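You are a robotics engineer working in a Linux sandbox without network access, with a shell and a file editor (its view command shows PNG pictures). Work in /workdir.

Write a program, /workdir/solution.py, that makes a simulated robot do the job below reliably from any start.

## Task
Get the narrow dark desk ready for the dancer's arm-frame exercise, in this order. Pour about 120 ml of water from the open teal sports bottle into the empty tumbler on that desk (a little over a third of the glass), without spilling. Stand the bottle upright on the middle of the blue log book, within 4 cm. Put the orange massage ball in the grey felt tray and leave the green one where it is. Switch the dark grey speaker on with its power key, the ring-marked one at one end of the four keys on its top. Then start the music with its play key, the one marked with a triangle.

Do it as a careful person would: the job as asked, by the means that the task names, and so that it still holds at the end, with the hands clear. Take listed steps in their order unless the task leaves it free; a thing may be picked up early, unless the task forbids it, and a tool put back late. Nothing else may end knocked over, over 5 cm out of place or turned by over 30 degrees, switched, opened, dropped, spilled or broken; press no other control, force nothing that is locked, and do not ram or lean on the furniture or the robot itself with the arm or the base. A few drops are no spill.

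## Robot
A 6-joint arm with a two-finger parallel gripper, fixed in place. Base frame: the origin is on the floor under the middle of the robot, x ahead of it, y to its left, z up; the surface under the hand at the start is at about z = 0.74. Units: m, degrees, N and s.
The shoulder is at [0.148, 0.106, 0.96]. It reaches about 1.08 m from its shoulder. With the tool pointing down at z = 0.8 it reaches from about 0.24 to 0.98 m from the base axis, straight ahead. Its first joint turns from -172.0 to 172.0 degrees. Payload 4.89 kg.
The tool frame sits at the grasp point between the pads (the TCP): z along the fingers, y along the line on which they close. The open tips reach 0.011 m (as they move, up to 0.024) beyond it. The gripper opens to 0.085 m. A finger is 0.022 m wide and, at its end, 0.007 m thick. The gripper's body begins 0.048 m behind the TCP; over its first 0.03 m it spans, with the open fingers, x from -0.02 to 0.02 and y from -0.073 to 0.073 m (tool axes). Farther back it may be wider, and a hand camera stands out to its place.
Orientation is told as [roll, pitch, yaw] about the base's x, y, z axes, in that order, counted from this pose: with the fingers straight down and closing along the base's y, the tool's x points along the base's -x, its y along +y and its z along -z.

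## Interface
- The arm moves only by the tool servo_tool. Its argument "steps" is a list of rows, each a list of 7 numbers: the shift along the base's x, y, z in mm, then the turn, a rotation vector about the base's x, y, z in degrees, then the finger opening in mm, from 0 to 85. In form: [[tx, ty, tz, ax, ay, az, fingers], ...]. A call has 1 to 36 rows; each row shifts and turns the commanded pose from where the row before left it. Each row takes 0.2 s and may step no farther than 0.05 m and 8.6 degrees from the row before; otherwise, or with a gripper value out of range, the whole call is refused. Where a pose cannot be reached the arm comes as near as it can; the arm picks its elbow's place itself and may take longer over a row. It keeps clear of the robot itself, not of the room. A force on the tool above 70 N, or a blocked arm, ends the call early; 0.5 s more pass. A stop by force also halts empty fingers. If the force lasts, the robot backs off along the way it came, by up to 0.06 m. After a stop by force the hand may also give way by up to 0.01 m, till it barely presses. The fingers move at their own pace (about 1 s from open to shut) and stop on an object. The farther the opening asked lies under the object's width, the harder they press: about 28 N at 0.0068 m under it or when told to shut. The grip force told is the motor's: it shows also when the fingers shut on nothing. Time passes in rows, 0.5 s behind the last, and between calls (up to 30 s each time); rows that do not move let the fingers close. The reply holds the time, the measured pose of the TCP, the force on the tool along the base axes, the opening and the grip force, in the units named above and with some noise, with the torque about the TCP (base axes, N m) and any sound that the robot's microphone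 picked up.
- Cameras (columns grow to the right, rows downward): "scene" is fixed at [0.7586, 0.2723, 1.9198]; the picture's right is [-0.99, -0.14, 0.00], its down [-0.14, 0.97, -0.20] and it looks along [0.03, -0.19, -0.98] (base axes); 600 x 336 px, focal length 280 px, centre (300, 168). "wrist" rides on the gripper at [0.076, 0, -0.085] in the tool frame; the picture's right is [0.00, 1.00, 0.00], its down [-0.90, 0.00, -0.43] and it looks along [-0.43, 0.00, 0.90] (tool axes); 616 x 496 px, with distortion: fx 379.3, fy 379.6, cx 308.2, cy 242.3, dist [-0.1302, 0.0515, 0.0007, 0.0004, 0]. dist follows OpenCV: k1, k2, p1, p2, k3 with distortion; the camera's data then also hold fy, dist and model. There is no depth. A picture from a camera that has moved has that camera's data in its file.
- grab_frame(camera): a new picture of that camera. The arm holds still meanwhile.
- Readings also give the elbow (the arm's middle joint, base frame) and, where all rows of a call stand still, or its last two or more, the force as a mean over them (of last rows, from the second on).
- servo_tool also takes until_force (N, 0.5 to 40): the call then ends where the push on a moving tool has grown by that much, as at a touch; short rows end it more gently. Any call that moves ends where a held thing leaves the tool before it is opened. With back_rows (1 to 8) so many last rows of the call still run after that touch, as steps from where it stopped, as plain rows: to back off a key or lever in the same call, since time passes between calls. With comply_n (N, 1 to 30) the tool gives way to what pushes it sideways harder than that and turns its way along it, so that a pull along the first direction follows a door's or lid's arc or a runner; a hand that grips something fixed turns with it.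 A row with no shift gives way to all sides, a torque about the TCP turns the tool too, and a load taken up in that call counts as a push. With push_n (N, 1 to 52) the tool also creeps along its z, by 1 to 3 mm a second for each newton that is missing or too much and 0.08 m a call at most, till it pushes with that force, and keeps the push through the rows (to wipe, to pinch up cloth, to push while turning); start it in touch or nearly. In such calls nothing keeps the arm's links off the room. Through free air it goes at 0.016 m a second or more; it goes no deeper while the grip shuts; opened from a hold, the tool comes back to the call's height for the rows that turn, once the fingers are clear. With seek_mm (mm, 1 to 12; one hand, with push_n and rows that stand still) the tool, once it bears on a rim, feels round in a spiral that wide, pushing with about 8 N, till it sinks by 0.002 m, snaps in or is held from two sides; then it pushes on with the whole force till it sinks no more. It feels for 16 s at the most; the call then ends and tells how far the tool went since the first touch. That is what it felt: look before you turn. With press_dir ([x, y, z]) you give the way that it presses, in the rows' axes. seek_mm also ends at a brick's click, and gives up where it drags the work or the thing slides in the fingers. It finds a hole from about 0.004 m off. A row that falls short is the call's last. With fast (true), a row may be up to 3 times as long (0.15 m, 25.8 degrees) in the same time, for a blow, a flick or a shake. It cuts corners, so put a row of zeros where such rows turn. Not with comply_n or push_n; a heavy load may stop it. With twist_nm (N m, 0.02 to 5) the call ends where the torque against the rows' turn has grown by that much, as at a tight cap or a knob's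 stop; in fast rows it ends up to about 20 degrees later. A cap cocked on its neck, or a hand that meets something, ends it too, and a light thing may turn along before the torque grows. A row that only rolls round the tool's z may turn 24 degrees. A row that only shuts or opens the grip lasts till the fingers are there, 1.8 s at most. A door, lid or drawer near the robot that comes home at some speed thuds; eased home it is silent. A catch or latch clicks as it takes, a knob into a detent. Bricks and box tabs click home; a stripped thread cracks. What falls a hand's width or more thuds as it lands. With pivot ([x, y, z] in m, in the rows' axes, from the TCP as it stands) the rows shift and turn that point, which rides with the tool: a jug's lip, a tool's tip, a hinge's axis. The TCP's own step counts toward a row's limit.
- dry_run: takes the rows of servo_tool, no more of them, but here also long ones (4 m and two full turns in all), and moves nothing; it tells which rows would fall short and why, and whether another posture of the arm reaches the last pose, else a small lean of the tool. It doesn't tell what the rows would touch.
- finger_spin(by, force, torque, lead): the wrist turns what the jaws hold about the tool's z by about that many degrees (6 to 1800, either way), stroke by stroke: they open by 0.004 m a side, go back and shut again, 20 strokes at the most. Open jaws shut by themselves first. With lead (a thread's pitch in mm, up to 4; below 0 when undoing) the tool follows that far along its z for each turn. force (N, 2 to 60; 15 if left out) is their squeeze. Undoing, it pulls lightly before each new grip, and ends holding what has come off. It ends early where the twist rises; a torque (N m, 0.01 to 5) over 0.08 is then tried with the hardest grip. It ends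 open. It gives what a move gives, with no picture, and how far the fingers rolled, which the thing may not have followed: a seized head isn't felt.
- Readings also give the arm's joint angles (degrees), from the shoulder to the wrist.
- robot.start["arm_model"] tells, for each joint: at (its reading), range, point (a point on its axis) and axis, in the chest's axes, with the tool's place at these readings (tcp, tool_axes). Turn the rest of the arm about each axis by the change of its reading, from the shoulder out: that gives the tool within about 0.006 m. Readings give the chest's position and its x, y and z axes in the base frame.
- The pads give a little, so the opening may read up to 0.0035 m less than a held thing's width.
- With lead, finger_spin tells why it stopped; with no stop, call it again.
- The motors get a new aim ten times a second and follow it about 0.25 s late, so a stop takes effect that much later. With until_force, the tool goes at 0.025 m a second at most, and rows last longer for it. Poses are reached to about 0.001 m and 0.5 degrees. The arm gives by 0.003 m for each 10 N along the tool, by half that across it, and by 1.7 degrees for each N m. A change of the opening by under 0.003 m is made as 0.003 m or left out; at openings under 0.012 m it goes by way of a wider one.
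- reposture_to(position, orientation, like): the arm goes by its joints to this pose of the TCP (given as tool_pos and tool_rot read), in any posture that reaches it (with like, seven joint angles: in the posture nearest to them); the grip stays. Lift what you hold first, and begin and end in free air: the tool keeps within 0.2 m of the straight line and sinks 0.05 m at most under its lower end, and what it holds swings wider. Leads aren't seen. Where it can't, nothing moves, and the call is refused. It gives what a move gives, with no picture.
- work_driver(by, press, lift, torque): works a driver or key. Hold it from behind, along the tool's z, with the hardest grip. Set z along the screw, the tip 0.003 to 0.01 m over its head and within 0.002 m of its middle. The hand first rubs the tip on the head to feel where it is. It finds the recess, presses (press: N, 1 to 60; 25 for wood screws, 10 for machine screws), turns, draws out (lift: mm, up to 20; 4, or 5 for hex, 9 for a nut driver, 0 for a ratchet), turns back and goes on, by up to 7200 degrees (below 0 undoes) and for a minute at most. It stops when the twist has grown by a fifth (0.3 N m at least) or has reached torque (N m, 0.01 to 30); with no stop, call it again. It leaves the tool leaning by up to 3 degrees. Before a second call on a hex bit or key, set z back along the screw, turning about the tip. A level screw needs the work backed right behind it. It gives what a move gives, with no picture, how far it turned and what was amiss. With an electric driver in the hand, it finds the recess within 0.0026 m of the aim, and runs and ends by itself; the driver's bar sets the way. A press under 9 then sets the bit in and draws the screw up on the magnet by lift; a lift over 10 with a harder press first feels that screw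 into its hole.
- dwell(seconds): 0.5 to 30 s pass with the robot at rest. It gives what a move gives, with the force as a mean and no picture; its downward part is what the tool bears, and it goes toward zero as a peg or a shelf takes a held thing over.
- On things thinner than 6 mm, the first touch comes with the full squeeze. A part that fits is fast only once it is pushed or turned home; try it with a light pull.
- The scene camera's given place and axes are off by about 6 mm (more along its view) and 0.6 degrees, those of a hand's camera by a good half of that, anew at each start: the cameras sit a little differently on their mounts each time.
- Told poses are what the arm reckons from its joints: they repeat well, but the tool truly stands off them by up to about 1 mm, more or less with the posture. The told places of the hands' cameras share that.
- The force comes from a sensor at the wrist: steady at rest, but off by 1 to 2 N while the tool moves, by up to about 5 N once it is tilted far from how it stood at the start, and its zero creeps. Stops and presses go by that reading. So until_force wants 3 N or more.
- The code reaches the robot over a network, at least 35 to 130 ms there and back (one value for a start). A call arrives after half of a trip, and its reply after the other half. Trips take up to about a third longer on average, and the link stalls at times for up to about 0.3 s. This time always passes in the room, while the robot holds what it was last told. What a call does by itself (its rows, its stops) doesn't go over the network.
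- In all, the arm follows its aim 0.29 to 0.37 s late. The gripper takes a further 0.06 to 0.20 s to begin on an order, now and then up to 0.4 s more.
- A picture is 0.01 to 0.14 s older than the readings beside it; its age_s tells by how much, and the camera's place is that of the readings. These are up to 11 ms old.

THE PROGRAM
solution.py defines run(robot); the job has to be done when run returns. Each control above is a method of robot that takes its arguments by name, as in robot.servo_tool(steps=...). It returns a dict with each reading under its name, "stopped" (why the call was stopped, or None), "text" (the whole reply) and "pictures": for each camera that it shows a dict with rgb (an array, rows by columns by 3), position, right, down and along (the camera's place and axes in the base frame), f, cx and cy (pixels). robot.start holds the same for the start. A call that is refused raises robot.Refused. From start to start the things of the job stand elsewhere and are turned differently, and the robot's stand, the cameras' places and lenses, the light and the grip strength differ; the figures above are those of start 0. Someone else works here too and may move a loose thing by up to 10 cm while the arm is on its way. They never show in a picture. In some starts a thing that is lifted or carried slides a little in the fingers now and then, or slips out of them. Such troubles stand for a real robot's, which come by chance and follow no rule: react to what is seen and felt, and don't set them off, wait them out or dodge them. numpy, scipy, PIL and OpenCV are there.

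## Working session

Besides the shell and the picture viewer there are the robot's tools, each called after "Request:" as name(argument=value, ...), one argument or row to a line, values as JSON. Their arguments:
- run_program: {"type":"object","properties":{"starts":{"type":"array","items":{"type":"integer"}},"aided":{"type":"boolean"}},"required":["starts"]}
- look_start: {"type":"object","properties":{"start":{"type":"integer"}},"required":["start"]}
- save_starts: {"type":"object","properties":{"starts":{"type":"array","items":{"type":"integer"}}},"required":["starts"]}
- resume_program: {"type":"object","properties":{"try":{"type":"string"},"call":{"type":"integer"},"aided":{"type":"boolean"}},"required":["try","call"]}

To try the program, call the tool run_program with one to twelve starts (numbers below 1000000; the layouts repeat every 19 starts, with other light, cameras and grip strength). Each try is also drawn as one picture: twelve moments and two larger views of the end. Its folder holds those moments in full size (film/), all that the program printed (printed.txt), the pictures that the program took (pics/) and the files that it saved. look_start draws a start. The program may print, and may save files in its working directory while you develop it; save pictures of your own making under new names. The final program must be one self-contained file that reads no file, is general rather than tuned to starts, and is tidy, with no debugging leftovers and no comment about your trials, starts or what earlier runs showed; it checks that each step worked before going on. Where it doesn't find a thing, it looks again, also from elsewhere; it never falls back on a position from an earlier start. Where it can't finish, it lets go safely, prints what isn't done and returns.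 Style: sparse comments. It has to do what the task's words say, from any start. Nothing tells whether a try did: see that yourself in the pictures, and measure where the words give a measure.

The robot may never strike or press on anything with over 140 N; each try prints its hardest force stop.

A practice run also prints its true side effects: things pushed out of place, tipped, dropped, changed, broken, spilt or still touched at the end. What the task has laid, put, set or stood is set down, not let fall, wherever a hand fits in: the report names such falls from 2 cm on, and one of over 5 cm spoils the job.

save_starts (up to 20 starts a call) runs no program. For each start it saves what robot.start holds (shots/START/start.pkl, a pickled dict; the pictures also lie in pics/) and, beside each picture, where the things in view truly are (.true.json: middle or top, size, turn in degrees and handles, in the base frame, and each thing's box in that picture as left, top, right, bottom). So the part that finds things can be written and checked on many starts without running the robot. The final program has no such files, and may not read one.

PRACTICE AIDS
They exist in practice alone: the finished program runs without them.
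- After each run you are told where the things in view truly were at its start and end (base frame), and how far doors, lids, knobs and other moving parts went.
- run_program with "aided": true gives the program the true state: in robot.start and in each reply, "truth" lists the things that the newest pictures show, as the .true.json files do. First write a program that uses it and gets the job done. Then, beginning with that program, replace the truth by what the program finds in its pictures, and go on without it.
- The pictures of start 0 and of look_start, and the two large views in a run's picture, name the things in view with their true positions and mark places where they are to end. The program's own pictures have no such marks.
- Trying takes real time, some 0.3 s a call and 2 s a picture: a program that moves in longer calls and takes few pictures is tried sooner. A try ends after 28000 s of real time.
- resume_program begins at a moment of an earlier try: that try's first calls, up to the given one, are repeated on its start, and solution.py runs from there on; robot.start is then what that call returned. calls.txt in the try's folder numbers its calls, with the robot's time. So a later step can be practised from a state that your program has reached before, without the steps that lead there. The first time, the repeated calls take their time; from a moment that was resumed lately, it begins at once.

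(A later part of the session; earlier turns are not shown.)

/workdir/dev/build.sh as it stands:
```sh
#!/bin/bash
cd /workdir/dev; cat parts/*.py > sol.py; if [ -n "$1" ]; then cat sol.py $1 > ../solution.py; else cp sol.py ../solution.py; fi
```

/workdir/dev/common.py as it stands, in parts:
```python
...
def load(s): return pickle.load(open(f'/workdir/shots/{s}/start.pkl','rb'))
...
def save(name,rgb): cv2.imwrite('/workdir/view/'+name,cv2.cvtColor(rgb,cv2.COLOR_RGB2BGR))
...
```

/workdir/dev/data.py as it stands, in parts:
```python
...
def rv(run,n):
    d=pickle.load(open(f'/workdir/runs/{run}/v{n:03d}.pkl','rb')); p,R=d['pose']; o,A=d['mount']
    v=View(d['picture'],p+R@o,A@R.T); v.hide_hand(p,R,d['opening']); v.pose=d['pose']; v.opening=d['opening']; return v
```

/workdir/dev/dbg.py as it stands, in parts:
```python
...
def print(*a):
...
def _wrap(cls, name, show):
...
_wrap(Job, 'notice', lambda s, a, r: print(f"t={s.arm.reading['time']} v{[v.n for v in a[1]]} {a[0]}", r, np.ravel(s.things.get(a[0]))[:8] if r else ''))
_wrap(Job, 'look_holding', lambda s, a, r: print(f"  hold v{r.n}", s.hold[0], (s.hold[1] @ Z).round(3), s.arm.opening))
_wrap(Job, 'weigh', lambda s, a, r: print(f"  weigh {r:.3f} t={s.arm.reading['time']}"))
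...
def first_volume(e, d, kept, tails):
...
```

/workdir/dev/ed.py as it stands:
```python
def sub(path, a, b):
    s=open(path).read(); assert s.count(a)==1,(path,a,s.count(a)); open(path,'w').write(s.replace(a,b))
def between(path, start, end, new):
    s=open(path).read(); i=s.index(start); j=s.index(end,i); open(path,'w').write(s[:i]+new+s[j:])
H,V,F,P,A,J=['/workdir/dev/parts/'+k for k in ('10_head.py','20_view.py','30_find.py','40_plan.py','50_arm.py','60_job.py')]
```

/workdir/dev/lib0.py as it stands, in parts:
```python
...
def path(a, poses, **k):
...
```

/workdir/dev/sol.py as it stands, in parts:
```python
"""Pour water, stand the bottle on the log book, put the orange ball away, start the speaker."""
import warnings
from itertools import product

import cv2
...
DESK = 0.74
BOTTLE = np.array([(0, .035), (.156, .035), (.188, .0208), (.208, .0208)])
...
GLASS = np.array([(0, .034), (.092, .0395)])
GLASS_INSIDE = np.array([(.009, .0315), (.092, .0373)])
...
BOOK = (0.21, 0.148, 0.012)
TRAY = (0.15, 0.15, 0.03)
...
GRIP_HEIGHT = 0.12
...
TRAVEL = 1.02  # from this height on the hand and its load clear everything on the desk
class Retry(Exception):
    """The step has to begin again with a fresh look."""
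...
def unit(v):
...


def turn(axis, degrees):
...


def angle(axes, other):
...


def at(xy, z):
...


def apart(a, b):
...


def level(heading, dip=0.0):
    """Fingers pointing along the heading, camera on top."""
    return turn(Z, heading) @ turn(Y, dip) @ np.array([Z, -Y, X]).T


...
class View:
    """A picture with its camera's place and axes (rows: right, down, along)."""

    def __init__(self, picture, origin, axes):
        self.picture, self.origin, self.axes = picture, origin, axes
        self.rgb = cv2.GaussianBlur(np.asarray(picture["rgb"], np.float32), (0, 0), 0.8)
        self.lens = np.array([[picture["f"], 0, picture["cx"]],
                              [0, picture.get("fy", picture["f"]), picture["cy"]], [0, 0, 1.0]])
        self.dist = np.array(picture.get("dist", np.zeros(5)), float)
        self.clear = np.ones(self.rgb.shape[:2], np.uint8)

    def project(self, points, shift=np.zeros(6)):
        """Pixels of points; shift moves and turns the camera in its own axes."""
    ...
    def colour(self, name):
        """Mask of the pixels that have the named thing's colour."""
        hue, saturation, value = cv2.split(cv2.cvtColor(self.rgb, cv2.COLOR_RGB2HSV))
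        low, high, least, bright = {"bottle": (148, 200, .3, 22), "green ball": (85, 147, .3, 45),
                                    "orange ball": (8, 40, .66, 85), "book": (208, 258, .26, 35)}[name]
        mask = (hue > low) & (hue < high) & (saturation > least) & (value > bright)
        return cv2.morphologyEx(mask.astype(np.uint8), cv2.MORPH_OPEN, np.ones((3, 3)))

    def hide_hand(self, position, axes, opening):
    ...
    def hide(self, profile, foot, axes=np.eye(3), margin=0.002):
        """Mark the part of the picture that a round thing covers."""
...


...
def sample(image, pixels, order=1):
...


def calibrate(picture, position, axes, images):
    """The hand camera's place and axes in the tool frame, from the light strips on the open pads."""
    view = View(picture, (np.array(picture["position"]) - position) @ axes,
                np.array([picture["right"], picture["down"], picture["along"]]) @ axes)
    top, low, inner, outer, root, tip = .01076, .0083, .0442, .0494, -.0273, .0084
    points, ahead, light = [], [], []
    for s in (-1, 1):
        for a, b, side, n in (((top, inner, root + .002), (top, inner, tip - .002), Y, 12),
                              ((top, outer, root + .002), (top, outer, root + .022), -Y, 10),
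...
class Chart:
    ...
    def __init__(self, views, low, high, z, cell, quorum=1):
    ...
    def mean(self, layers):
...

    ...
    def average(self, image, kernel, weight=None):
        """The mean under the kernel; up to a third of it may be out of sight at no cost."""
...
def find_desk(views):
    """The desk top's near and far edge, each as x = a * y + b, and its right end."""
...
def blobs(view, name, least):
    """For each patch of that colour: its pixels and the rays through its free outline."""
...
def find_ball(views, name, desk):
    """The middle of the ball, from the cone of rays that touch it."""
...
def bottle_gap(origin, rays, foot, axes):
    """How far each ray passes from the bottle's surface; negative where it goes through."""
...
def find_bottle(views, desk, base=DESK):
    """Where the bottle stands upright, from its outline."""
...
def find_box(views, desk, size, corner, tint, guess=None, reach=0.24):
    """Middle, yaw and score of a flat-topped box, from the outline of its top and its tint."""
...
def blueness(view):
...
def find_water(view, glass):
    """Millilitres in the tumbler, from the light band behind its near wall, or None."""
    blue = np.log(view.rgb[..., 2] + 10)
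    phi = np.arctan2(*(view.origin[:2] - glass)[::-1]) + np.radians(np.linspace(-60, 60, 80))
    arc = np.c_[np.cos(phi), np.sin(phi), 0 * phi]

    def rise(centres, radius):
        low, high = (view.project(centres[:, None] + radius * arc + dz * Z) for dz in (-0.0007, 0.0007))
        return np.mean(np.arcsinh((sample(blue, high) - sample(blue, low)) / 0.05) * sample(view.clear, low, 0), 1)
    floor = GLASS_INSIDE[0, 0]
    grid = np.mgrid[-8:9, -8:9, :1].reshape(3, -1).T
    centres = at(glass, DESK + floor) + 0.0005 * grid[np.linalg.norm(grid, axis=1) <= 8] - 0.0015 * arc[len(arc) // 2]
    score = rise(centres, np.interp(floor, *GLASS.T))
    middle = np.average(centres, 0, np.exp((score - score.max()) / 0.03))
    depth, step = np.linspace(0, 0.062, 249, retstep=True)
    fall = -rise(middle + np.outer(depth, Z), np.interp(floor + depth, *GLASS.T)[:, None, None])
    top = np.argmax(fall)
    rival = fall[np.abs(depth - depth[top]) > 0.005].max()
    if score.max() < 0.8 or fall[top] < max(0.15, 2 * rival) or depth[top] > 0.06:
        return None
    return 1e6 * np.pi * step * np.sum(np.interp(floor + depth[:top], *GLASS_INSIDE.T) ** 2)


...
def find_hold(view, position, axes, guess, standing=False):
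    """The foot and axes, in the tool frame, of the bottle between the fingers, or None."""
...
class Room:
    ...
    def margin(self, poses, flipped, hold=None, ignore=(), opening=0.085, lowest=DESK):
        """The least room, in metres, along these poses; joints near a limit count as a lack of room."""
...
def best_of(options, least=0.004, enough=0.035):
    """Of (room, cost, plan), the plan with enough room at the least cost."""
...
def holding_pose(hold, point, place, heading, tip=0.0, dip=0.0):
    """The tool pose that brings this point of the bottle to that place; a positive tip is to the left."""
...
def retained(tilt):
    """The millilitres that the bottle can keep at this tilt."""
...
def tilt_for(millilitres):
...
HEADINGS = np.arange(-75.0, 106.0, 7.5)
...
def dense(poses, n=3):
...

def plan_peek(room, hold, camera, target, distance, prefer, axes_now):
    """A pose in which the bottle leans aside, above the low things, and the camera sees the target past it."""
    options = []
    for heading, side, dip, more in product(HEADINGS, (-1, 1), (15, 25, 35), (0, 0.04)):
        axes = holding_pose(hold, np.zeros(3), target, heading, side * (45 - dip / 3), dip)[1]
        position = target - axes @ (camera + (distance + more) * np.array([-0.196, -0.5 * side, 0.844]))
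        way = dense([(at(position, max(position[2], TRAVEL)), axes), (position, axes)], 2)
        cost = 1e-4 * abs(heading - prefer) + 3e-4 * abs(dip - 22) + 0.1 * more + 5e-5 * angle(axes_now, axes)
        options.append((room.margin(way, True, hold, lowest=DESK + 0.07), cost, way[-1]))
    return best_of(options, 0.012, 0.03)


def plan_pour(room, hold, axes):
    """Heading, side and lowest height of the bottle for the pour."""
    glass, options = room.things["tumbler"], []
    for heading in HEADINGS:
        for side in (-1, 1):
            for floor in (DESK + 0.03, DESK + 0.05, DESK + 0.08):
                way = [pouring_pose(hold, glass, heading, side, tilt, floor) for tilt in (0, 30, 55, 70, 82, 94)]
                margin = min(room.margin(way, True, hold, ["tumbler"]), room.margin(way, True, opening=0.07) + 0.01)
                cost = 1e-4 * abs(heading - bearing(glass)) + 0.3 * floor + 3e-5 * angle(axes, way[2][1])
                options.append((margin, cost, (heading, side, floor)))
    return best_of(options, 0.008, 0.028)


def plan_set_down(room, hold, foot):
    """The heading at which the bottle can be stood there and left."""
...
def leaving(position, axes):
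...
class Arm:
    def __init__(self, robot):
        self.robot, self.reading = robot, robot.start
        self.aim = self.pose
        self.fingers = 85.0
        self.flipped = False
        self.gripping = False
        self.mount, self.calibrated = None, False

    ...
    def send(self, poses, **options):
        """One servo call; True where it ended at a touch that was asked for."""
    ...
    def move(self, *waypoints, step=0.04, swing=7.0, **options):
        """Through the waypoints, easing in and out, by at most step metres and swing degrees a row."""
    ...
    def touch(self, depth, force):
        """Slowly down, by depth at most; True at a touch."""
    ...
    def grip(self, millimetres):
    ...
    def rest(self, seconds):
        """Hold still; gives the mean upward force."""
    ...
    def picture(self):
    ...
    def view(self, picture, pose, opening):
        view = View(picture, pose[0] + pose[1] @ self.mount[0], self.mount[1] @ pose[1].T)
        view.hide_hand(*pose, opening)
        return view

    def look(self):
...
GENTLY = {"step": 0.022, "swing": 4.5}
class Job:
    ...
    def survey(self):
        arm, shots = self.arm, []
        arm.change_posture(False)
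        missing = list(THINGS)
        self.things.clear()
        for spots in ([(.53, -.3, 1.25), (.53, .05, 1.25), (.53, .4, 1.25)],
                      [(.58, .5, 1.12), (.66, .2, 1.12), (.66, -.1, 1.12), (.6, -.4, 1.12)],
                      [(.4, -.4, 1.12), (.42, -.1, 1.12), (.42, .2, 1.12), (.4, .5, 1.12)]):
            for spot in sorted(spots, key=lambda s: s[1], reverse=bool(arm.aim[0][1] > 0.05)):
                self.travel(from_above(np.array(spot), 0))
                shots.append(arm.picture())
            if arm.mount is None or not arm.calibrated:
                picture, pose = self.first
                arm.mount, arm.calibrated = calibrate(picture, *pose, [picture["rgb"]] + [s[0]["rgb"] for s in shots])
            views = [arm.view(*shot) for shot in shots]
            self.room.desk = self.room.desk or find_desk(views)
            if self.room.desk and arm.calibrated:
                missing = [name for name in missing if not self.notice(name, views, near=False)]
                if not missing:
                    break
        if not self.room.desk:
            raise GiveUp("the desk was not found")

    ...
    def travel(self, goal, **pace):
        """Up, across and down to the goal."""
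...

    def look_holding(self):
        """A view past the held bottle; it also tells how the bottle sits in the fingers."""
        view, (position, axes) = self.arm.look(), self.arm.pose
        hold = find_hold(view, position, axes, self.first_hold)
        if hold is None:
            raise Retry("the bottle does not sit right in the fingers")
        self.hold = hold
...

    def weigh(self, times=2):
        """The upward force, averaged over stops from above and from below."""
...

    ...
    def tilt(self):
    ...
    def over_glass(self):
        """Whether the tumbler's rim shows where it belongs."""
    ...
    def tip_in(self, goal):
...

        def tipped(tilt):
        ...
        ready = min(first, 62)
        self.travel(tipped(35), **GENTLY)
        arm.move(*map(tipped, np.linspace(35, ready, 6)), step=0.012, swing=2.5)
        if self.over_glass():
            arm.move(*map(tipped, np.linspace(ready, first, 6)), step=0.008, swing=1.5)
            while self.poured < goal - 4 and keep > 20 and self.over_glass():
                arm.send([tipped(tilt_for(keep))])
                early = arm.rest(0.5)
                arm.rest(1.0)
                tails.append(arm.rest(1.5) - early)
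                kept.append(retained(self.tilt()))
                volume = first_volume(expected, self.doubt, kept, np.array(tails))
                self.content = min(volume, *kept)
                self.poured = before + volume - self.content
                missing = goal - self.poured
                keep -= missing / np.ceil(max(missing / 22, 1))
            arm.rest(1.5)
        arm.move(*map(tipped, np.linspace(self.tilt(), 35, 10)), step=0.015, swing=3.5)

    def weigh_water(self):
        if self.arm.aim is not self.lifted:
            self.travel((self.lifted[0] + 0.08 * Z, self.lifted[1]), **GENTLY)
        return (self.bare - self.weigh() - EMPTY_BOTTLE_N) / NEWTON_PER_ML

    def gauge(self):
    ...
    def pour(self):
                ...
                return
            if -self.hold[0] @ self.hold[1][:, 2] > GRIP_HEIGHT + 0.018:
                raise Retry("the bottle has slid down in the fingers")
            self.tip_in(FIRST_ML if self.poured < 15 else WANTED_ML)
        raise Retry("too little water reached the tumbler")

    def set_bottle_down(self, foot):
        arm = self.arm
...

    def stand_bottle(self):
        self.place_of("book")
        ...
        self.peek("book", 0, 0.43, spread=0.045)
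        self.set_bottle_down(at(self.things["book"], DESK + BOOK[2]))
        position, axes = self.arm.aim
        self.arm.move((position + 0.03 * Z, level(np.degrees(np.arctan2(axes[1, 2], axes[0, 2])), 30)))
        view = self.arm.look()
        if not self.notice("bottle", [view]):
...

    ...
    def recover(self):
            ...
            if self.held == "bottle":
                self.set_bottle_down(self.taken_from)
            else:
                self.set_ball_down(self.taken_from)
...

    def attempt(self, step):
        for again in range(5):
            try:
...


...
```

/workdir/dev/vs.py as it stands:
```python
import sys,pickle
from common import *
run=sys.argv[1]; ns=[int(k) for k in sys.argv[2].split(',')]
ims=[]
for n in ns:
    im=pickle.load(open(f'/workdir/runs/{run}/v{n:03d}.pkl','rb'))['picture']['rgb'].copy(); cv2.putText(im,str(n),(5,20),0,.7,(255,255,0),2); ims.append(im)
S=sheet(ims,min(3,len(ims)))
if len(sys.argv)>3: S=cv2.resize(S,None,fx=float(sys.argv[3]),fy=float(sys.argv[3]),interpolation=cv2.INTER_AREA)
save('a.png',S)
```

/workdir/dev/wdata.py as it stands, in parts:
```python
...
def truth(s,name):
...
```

```bash
cd /workdir/dev; python3 - <<'E'
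from ed import *
between(F,'    grid = np.mgrid[-8:9','    score = rise(centres','''    facing = unit(at(view.origin[:2] - glass, 0))
    shifts = np.mgrid[-6:7, -8:9].reshape(2, -1).T * 0.0005 @ [np.cross(Z, facing), Z]
    centres = at(glass, DESK + floor) - 0.002 * facing + shifts
''')
sub(F,'''    phi = np.arctan2(*(view.origin[:2] - glass)[::-1]) + np.radians(np.linspace(-60, 60, 80))
    arc = np.c_[np.cos(phi), np.sin(phi), 0 * phi]
''','''    facing = unit(at(view.origin[:2] - glass, 0))
    arc = np.array([turn(Z, degrees) @ facing for degrees in np.linspace(-60, 60, 80)])
''')
sub(F,'''    floor = GLASS_INSIDE[0, 0]
    facing = unit(at(view.origin[:2] - glass, 0))
''','''    floor = GLASS_INSIDE[0, 0]
''')
between(P,'def plan_peek','def plan_pour','''def plan_peek(room, hold, camera, target, distance, prefer, axes_now):
    """A pose in which the bottle leans aside, above the low things, and the camera sees the target past it."""
    options = []
    for heading, side, dip, more in product(HEADINGS, (-1, 1), (0, 12, 24, 36), (0, 0.04)):
        axes = holding_pose(hold, np.zeros(3), target, heading, side * (45 - dip / 3), dip)[1]
        sight = axes @ [-0.196, -0.5 * side, 0.844]
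        position = target - axes @ camera - (distance + more) * sight
        way = dense([(at(position, max(position[2], TRAVEL)), axes), (position, axes)], 2)
        cost = 1e-4 * abs(heading - prefer) + 0.06 * abs(sight[2] + 0.72) + 0.1 * more + 5e-5 * angle(axes_now, axes)
        options.append((room.margin(way, True, hold, lowest=DESK + 0.07), cost, way[-1]))
    return best_of(options, 0.012, 0.03)


''')
E
python3 t4.py; python3 vs.py 011_start5002 1,2,3,11,13,14 .6;  sed -n 1,9p ../runs/011_start5002/log.txt | cut -c1-200
```

```text
[[115, 118, 117], [122, 123, 150], [105, 106, 111], [111, 115, 118], [117, 125, 121], [111, 113, 115], [151, 149, None], [117, 120, 120], [134, 134, 140], [125, 128, 130], [120, 129, 127], [109, 110, 122], [None, 131, 131], [143, 141, 139], [122, 123, 160], [131, 133, 133], [127, 128, 130], [183, 185, None]]
011_start1045 [[None, None, None], [86, 90, 93], [115, 119, 121]]
011_start120 [[None, None, None], [81, 89, 88], [114, 123, 121]]
011_start233 [[None, None, None], [75, 77, 81], [113, 111, 121]]
011_start32 [[None, None, None], [79, 92, 125], [106, 120, 163]]
011_start37 [[None, None, 23], [89, 95, 98], [None, 124, 162], [118, 123, 163], [None, 125, 145]]
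011_start5002 []
t=12.2 v[1, 2, 3] speaker True [ 0.7667 -0.3608  0.7936 -0.3259  0.8204 -0.2911  0.8473 -0.2562]
t=12.2 v[1, 2, 3] bottle False 
t=12.2 v[1, 2, 3] orange ball True [ 0.6356 -0.0874]
t=12.2 v[1, 2, 3] green ball True [ 0.5277 -0.3294]
    find_box (0.74, array([  0.819,   0.34 , 164.   ]))
t=12.2 v[1, 2, 3] book True [  0.819   0.34  164.   ]
    find_box (1.76, array([ 0.687,  0.118, 72.   ]))
t=12.2 v[1, 2, 3] tray True [ 0.687  0.118 72.   ]
    find_glass (0.76, array([0.54 , 0.156]))
```

View /workdir/view/a.png

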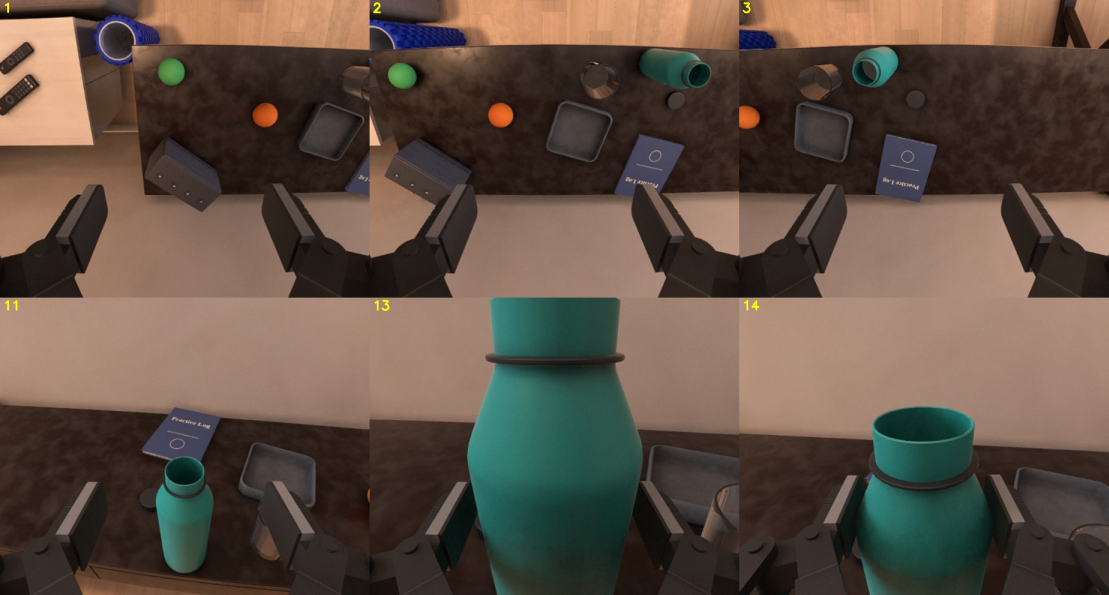

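```bash
cd /workdir/dev; python3 - <<'E'
from ed import *
between(F,'    shifts = np.mgrid[-6:7','    depth, step','''    slope = (view.origin[2] - DESK - floor) / (apart(view.origin, glass) - GLASS[0, 1])
    aside, higher = np.mgrid[-7:8, -14:15].reshape(2, -1, 1) * 0.0005
    centres = at(glass, DESK + floor) + aside * np.cross(Z, facing) - (0.0015 + higher / slope) * facing
    score = rise(centres, np.interp(floor, *GLASS.T)) + 70 * higher[:, 0]  # the lower of two edges is the foot
    middle = np.average(centres, 0, np.exp((score - score.max()) / 0.03))
''')
E
python3 t4.py; python3 - <<'E'
from wdata import *
def stats(v,P):
    px=v.project(P); ok=sample(v.clear,px,0)>0
    if ok.mean()<.7: return None
    rgb=np.median([sample(v.rgb[...,k],px)[ok] for k in range(3)],1); return rgb
rows=[]
for d in sorted(glob.glob('/workdir/runs/0[01]*_start*')):
    run=d.split('/')[-1]
    if run[:3]<'009': continue
    s=int(run.split('start')[1])%19; b=truth(s,'book')[0]['centre']; bo=truth(s,'sports bottle')[0]['centre']
    v=rv(run,3); g=np.dstack(np.mgrid[-5:6,-5:6]).reshape(-1,2)*.01
    rgb=stats(v,np.c_[g+b[:2],np.full(len(g),DESK+.012)])
    wall=np.median(v.rgb[400:480,250:370].reshape(-1,3),0)
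    desk=find_desk([rv(run,k) for k in (1,2,3)]); dk=stats(v,np.array([[np.polyval(desk[0],y)+x,y,DESK] for y in np.arange(.1,.7,.02) for x in np.arange(.02,.4,.03)]))
    hsv=lambda c:cv2.cvtColor(np.float32(c)[None,None],cv2.COLOR_RGB2HSV)[0,0].round(2)
    print(run[4:],'book',hsv(rgb),'wall',wall.round(),'desk',dk.round(),'b/r %.2f %.2f %.2f'%(np.log(rgb[2]/rgb[0]),np.log(wall[2]/wall[0]),np.log(dk[2]/dk[0])))
E
```

```text
[[117, 117, 117], [123, 123, 125], [106, 106, 106], [114, 114, 114], [123, 123, 123], [113, 113, 113], [149, 149, 152], [120, 120, 120], [133, 133, 135], [127, 127, 127], [128, 128, 128], [109, 109, 112], [None, 128, 129], [141, 141, 141], [123, 123, 124], [132, 132, 132], [128, 128, 128], [185, 185, 185]]
011_start1045 [[None, None, None], [89, 89, 89], [118, 118, 118]]
011_start120 [[None, None, None], [88, 88, 88], [121, 121, 121]]
011_start233 [[None, None, None], [76, 76, 76], [111, 111, 113]]
011_start32 [[None, None, None], [91, 91, 111], [119, 119, 133]]
011_start37 [[None, None, None], [95, 95, 95], [122, 122, 123], [122, 121, 130], [None, 123, 123]]
011_start5002 []Traceback (most recent call last):
  File "<stdin>", line 16, in <module>
  File "<stdin>", line 15, in <lambda>
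cv2.error: OpenCV(4.12.0) /io/opencv/modules/imgproc/src/color.simd_helpers.hpp:92: error: (-15:Bad number of channels) in function 'cv::impl::{anonymous}::CvtHelper<VScn, VDcn, VDepth, sizePolicy>::CvtHelper(cv::InputArray, cv::OutputArray, int) [with VScn = cv::impl::{anonymous}::Set<3, 4>; VDcn = cv::impl::{anonymous}::Set<3>; VDepth = cv::impl::{anonymous}::Set<0, 5>; cv::impl::{anonymous}::SizePolicy sizePolicy = cv::impl::<unnamed>::NONE; cv::InputArray = const cv::_InputArray&; cv::OutputArray = const cv::_OutputArray&]'
> Invalid number of channels in input image:
>     'VScn::contains(scn)'
> where
>     'scn' is 1
```

```bash
cd /workdir/dev; cat > col.py <<'E'
from wdata import *
import sys
def stats(v,P):
    px=v.project(P); ok=sample(v.clear,px,0)>0
    if ok.mean()<.3: return None
    return np.median([sample(v.rgb[...,k],px)[ok] for k in range(3)],1)
hsv=lambda c:cv2.cvtColor(np.float32(c)[None,None],cv2.COLOR_RGB2HSV)[0,0].round(2)
np.set_printoptions(suppress=True)
for d in sorted(glob.glob('/workdir/runs/0[01]*_start*')):
    run=d.split('/')[-1]
    if run[:3]<'009': continue
    s=int(run.split('start')[1])%19; b=truth(s,'book')[0]['centre']
    v=rv(run,3); g=np.dstack(np.mgrid[-5:6,-5:6]).reshape(-1,2)*.01
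    rgb=stats(v,np.c_[g+b[:2],np.full(len(g),DESK+.012)])
    if rgb is None: continue
    wall=np.median(v.rgb[400:480,250:370].reshape(-1,3),0); al=np.median(v.rgb[v.clear>0],0)
    print(run[4:],'book',hsv(rgb),'wall',wall.round(),'b/r book %.2f wall %.2f median %.2f'%(np.log(rgb[2]/rgb[0]),np.log(wall[2]/wall[0]),np.median(blueness(v)[v.clear>0])))
E
python3 col.py | awk 'NR%2==0 || /5002/'; python3 - <<'E'
from wdata import *
V=[rv('011_start5002',k) for k in (1,2,3)]; desk=find_desk(V); print(desk,[np.polyval(k,.3) for k in desk])
for v in V[1:]:
    print(find_bottle([v],desk))
    for patch,rays in list(blobs(v,'bottle',500))[:1]: g=bottle_gap(v.origin,rays,np.array([.505,.303,DESK]),np.eye(3)); print(np.percentile(g*1e3,[5,25,50,75,95]).round(1))
print(V[0].origin, pickle.load(open('/workdir/runs/011_start5002/v001.pkl','rb'))['mount'])
E
```

```text
start4 book [227.32   0.35  89.41] wall [151. 135. 123.] b/r book 0.43 wall -0.20 median -0.31
start7 book [237.09   0.25  79.93] wall [144. 120. 107.] b/r book 0.28 wall -0.30 median -0.36
start12 book [228.53   0.3  119.28] wall [184. 167. 151.] b/r book 0.36 wall -0.20 median -0.28
start14 book [226.89   0.33  98.59] wall [150. 134. 121.] b/r book 0.40 wall -0.22 median -0.32
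start17 book [228.5    0.37  93.14] wall [137. 123. 116.] b/r book 0.46 wall -0.17 median -0.26
start8 book [230.58   0.33  91.26] wall [148. 132. 123.] b/r book 0.40 wall -0.19 median -0.31
start233 book [231.11   0.35  81.55] wall [132. 116. 110.] b/r book 0.43 wall -0.19 median -0.32
start37 book [228.18   0.35 106.98] wall [159. 143. 134.] b/r book 0.43 wall -0.18 median -0.29
start5002 book [243.     0.24  87.57] wall [163. 133. 116.] b/r book 0.26 wall -0.34 median -0.47
(array([-0.02 ,  0.468]), array([1.66533454e-16, 9.16000000e-01])) [np.float64(0.4620000000000002), np.float64(0.9160000000000006)]
None
[-21.4  -8.8  -2.4  -1.2  -0.4]
None
[-24.7 -14.3  -2.7  -0.1   0.8]
[ 0.45307721 -0.30062235  1.3346072 ] (array([ 0.07712279, -0.00032235, -0.0848072 ]), array([[-0.00105995,  0.99998149, -0.00605966],
       [-0.90089271, -0.0035967 , -0.43382932],
       [-0.43384265,  0.00498778,  0.90087983]]))
```

```bash
cd /workdir/dev; python3 - <<'E'
from wdata import *
np.set_printoptions(suppress=True,precision=2)
R=[]
for d in sorted(glob.glob('/workdir/runs/0[01]*_start*')):
    run=d.split('/')[-1]
    if run[:3]<'009': continue
    V=[rv(run,k) for k in (1,2,3)]
    L=np.log(np.concatenate([v.picture['rgb'][::4,::4].reshape(-1,3) for v in V])+4.); m=np.median(L-L[:,1:2],0)
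    w=np.log(np.median(V[2].rgb[400:480,250:370].reshape(-1,3),0)); w-=w[1]
    R.append(np.r_[m[[0,2]],w[[0,2]]])
R=np.array(R); print(R.mean(0),R.std(0),R.min(0),R.max(0),(R[:,:2]-R[:,2:]).std(0))
g=np.exp(np.insert(R.mean(0)[:2]-R[-1,:2],1,0)); print(g)
v=rv('011_start5002',2); ims=[]
for gain in (1,g):
    v.rgb=np.float32(v.rgb*gain); im=np.clip(v.rgb,0,255).astype(np.uint8); 
    m=im.copy(); m[v.colour('bottle')>0]=(255,0,255); m[v.colour('book')>0]=(0,255,255); ims+= [im[40:340,330:],m[40:340,330:]]
save('a.png',np.hstack(ims))
E
```

```text
[ 0.18 -0.11  0.14 -0.09] [0.03 0.02 0.03 0.03] [ 0.14 -0.16  0.1  -0.13] [ 0.27 -0.06  0.2  -0.05] [0.01 0.01]
[0.92 1.   1.06]
```

View /workdir/view/a.png

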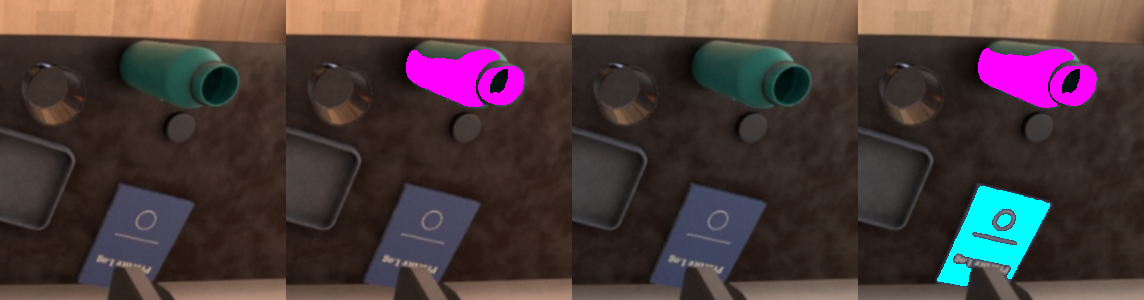

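```bash
cd /workdir/dev; cat > reg.py <<'E'
# regression of bottle finding / hold fitting on saved runs
from wdata import *
import sys
from multiprocessing import Pool
def one(d):
    run=d.split('/')[-1]; L=open(d+('/log.txt' if os.path.exists(d+'/log.txt') else '/printed.txt')).read()
    s=int(run.split('start')[1])%19; c=np.array([t for t in truth(s,'sports bottle') if 'cap' not in t['name']][0]['centre'][:2])
    V=[rv(run,k) for k in (1,2,3)]; desk=find_desk(V); out=[]
    sets=[[1,2,3]]+[[int(k)] for k in re.findall(r'v\[(\d+)\] bottle',L)[:2]]
    for ns in sets:
        p=find_bottle([rv(run,k) for k in ns],desk); out.append('None' if p is None else '%.1f'%(apart(p,c)*1e3))
    H=re.findall(r'hold v(\d+) \[(.*?)\] \[(.*?)\]',L)[:24:3]; e=[]
    for n,f,a in H:
        f0,a0=np.array(H[0][1].split(),float),np.array(H[0][2].split(),float); a0=unit(a0*[1,0,1])
        v=rv(run,int(n)); ax=np.array([np.cross([0,-1,0],a0),[0,-1,0],a0]).T
        h=find_hold(v,*v.pose,(-.12*a0,ax))
        e.append(99 if h is None else 1e3*np.linalg.norm(h[0]+.208*h[1][:,2]-np.array(f.split(),float)-.208*np.array(a.split(),float)))
    b=find_box(V,desk,BOOK,.002,lambda v:v.colour('book'))[0]; t=find_box(V,desk,TRAY,.02,greyish)[0]
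    return f"{run[4:]} {' '.join(out)} hold {max(e):.1f} book {b:.2f} tray {t:.2f} balls {[find_ball(V,k,desk) is not None for k in ('orange ball','green ball')].count(True)}"
if __name__=='__main__':
    D=[d for d in sorted(glob.glob('/workdir/runs/0*_start*')) if re.match(sys.argv[1],d.split('/')[-1])]
    print('\n'.join(Pool(2).map(one,D)))
E
python3 - <<'E'
from ed import *
sub(V,'''    def __init__(self, picture, origin, axes):
        self.picture, self.origin, self.axes = picture, origin, axes
        self.rgb = cv2.GaussianBlur(np.asarray(picture["rgb"], np.float32), (0, 0), 0.8)
''','''    def __init__(self, picture, origin, axes, balance=1.0):
        self.origin, self.axes = origin, axes
        self.rgb = cv2.GaussianBlur(np.float32(picture["rgb"] * balance), (0, 0), 0.8)
''')
sub(V,'(208, 258, .26, 35)','(208, 258, .22, 35)')
sub(V,'''        return cv2.morphologyEx(mask.astype(np.uint8), cv2.MORPH_OPEN, np.ones((3, 3)))
''','''        mask = cv2.morphologyEx(np.uint8(mask), cv2.MORPH_OPEN, np.ones((3, 3)))
        if name == "bottle":  # its gloss mirrors the floor
            red, green, blue = cv2.split(self.rgb)
            pale = (green > red + 1) & (green > blue) & ((saturation < least) | (hue > 135))
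            mask = cv2.morphologyEx(mask | (pale & cv2.dilate(mask, np.ones((25, 25)))), cv2.MORPH_OPEN, np.ones((3, 3)))
        return mask
''')
sub(V,'def calibrate(','''def white_balance(images):
    """Gains for red, green and blue that give the room its usual, slightly warm cast."""
    pixels = np.log(np.array(images)[:, ::4, ::4].reshape(-1, 3) + 4.0)
    return np.exp([0.18, 0, -0.11] - np.median(pixels - pixels[:, 1:2], 0))


def calibrate(''')
sub(A,'self.mount, self.calibrated = None, False','self.mount, self.calibrated, self.balance = None, False, 1.0')
sub(A,'self.mount[1] @ pose[1].T)','self.mount[1] @ pose[1].T, self.balance)')
sub(J,'''            if arm.mount is None or not arm.calibrated:
                picture, pose = self.first
                arm.mount, arm.calibrated = calibrate(picture, *pose, [picture["rgb"]] + [s[0]["rgb"] for s in shots])
''','''            if not arm.calibrated:
                (picture, pose), images = self.first, [shot[0]["rgb"] for shot in shots]
                arm.mount, arm.calibrated = calibrate(picture, *pose, [picture["rgb"], *images])
                arm.balance = white_balance(images)
''')
between('data.py','def rv(','@@END' if False else '    v=View(d[\'picture\']','''import functools
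@functools.cache
def bal(run): return white_balance([pickle.load(open(f'/workdir/runs/{run}/v{n:03d}.pkl','rb'))['picture']['rgb'] for n in (1,2,3)])
def rv(run,n):
    d=pickle.load(open(f'/workdir/runs/{run}/v{n:03d}.pkl','rb')); p,R=d['pose']; o,A=d['mount']
''')
sub('data.py',"v=View(d['picture'],p+R@o,A@R.T); v.hide_hand(p,R,d['opening']);","v=View(d['picture'],p+R@o,A@R.T,bal(run)); v.picture=d['picture']; v.hide_hand(p,R,d['opening']);")
E
time python3 reg.py '009|01'
```

```text
start2 1.8 1.0 1.5 hold 1.1 book 1.71 tray 1.75 balls 2
start3 0.5 0.8 2.5 hold 0.2 book 1.58 tray 1.58 balls 2
start4 0.4 0.3 1.5 hold 0.3 book 1.64 tray 1.62 balls 2
start5 0.8 0.8 2.4 hold 0.2 book 1.61 tray 1.77 balls 2
start6 2.1 1.0 2.3 hold 1.0 book 1.68 tray 1.75 balls 2
start7 2.2 0.3 2.2 hold 0.4 book 1.62 tray 1.65 balls 2
start10 1.0 1.3 2.9 hold 0.3 book 1.72 tray 1.62 balls 2
start11 0.4 1.6 2.3 hold 0.7 book 1.61 tray 1.77 balls 2
start12 0.4 0.7 1.5 hold 0.2 book 1.62 tray 1.66 balls 2
start13 1.5 0.4 0.4 hold 1.1 book 1.60 tray 1.41 balls 2
start14 1.1 0.6 1.5 hold 0.9 book 1.72 tray 1.73 balls 2
start15 8.5 5.1 3.5 hold 0.5 book 1.65 tray 1.67 balls 2
start16 2.2 2.2 2.4 hold 0.1 book 1.74 tray 1.72 balls 2
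start17 1.8 0.6 1.6 hold 1.3 book 1.58 tray 1.75 balls 2
start18 1.6 0.9 0.4 hold 0.6 book 1.62 tray 1.69 balls 2
start8 1.4 1.9 2.7 hold 0.4 book 1.68 tray 1.75 balls 2
start9 0.7 0.7 1.9 hold 0.4 book 1.50 tray 1.66 balls 2
start1045 2.3 0.3 2.4 hold 1.3 book 1.74 tray 1.61 balls 2
start120 1.6 0.9 2.6 hold 0.3 book 1.63 tray 1.74 balls 2
start233 0.6 0.7 2.8 hold 0.5 book 1.61 tray 1.74 balls 2
start32 1.8 0.7 0.4 hold 0.2 book 1.60 tray 1.51 balls 2
start37 0.3 0.6 0.5 hold 0.9 book 1.64 tray 1.72 balls 2
start5002 0.9 1.1 1.7 hold 0.8 book 1.60 tray 1.77 balls 2
real	1m21.212s
user	2m29.742s
sys	0m0.:00s
```

```bash
cd /workdir/dev; python3 - <<'E'
from ed import *
between(J,'    def look_holding','    def weigh(self','''    def look_holding(self, slack=0.014):
        """A view past the held bottle; it also tells how the bottle sits in the fingers."""
        view, (position, axes) = self.arm.look(), self.arm.pose
        hold = find_hold(view, position, axes, self.first_hold)
        if hold is None:
            raise Retry("the bottle does not sit right in the fingers")
        self.hold = hold
        if -hold[0] @ hold[1][:, 2] > GRIP_HEIGHT + slack:
            raise Retry("the bottle has slid down in the fingers")
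        view.hide(BOTTLE, position + axes @ hold[0], axes @ hold[1], 0.003)
        return view

''')
between(J,'        self.travel(tipped(35), **GENTLY)','    def weigh_water','''        self.travel(tipped(35), **GENTLY)
        try:
            self.look_holding()
            arm.move(*map(tipped, np.linspace(35, ready, 6)), step=0.012, swing=2.5)
            if not self.over_glass():
                return
            arm.move(*map(tipped, np.linspace(ready, first, 6)), step=0.008, swing=1.5)
            while self.poured < goal - 4 and keep > 20 and self.over_glass():
                arm.send([tipped(tilt_for(keep))])
                early = arm.rest(0.5)
                arm.rest(1.0)
                tails.append(arm.rest(1.5) - early)
                kept.append(retained(self.tilt()))
                volume = first_volume(expected, self.doubt, kept, np.array(tails))
                self.content = min(volume, *kept)
                self.poured = before + volume - self.content
                missing = goal - self.poured
                keep -= missing / np.ceil(max(missing / 22, 1))
            arm.rest(1.5)
        finally:
            arm.move(*map(tipped, np.linspace(self.tilt(), 35, 10)), step=0.015, swing=3.5)

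''')
sub(J,'''            if -self.hold[0] @ self.hold[1][:, 2] > GRIP_HEIGHT + 0.018:
                raise Retry("the bottle has slid down in the fingers")
''','')
between(J,'    def set_bottle_down','    def stand_bottle','''    def bottle_foot(self):
        position, axes = self.arm.pose
        return position + axes @ self.hold[0]

    def lower_bottle(self, foot):
        """Bring the bottle upright to that spot, until it touches."""
        arm = self.arm
        if apart(self.bottle_foot(), foot) > 0.03 or self.tilt() > 15:
            heading = plan_set_down(self.room, self.hold, foot)
            self.travel(holding_pose(self.hold, np.zeros(3), foot + 0.08 * Z, heading), **GENTLY)
        with suppress(Retry):
            self.look_holding(slack=0.1)
            arm.move(holding_pose(self.hold, np.zeros(3), foot + 0.012 * Z, heading_of(arm.aim[1])), step=0.012)
        if not arm.touch(self.bottle_foot()[2] - DESK + 0.015, 3.5):
            raise Retry("the bottle did not touch down")

    def release_bottle(self, foot):
        self.arm.grip(85)
        self.held, self.hold, self.base = None, None, foot[2]
        self.things["bottle"] = foot[:2]
        self.arm.move(*leaving(*self.arm.aim), step=0.025)

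''')
sub(J,'''        self.set_bottle_down(at(self.things["book"], DESK + BOOK[2]))
        position, axes = self.arm.aim
        self.arm.move((position + 0.03 * Z, level(np.degrees(np.arctan2(axes[1, 2], axes[0, 2])), 30)))
''','''        foot = at(self.things["book"], DESK + BOOK[2])
        self.lower_bottle(foot)
        print("FOOT", self.bottle_foot())
        if self.bottle_foot()[2] < DESK + 0.002:
            raise Retry("the book is not under the bottle")
        self.release_bottle(foot)
        position, axes = self.arm.aim
        self.arm.move((position + 0.03 * Z, level(heading_of(axes), 30)))
''')
sub(J,'''                self.set_bottle_down(self.taken_from)
''','''                self.lower_bottle(self.taken_from)
                self.release_bottle(self.taken_from)
''')
sub(J,'for again in range(5)','for again in range(8)')
sub(H,'import warnings\n','import warnings\nfrom contextlib import suppress\n')
sub(H,'def level(heading','''def heading_of(axes):
    """The heading of a level hand, from the line on which its fingers close."""
    return np.degrees(np.arctan2(axes[0, 1], -axes[1, 1]))


def level(heading''')
sub('dbg.py',"_wrap(Job, 'look_holding', lambda s, a, r: print(f\"  hold v{r.n}\", s.hold[0], (s.hold[1] @ Z).round(3), s.arm.opening))","""_fh = find_hold
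def find_hold(v, p, a, g, standing=False):
    r = _fh(v, p, a, g, standing)
    if not standing: print(f"  hold v{v.n}", *((r[0], (r[1] @ Z).round(3)) if r else ('NONE',)))
    return r""")
E
python3 - <<'E'
from data import *
for h in (-60,0,80): print(heading_of(level(h,20)))
E
grep -h -A0 "touch" ../runs/011_start*/log.txt | head -4; grep -h "hold" ../runs/011_start1045/log.txt | tail -1;  ./build.sh dbg.py
```

```text
-59.99999999999999
0.0
80.0
  touch True [0.8157 0.4314 0.8725] [-2.4, 0.2, 0.8] heard=None
--
  touch True [0.8668 0.0315 0.7804] [-0.2, -0.3, -0.1] heard=None
--
  hold v28 [-0.1199  0.      0.0012] [ 1.     0.005 -0.015] 0.0679
```

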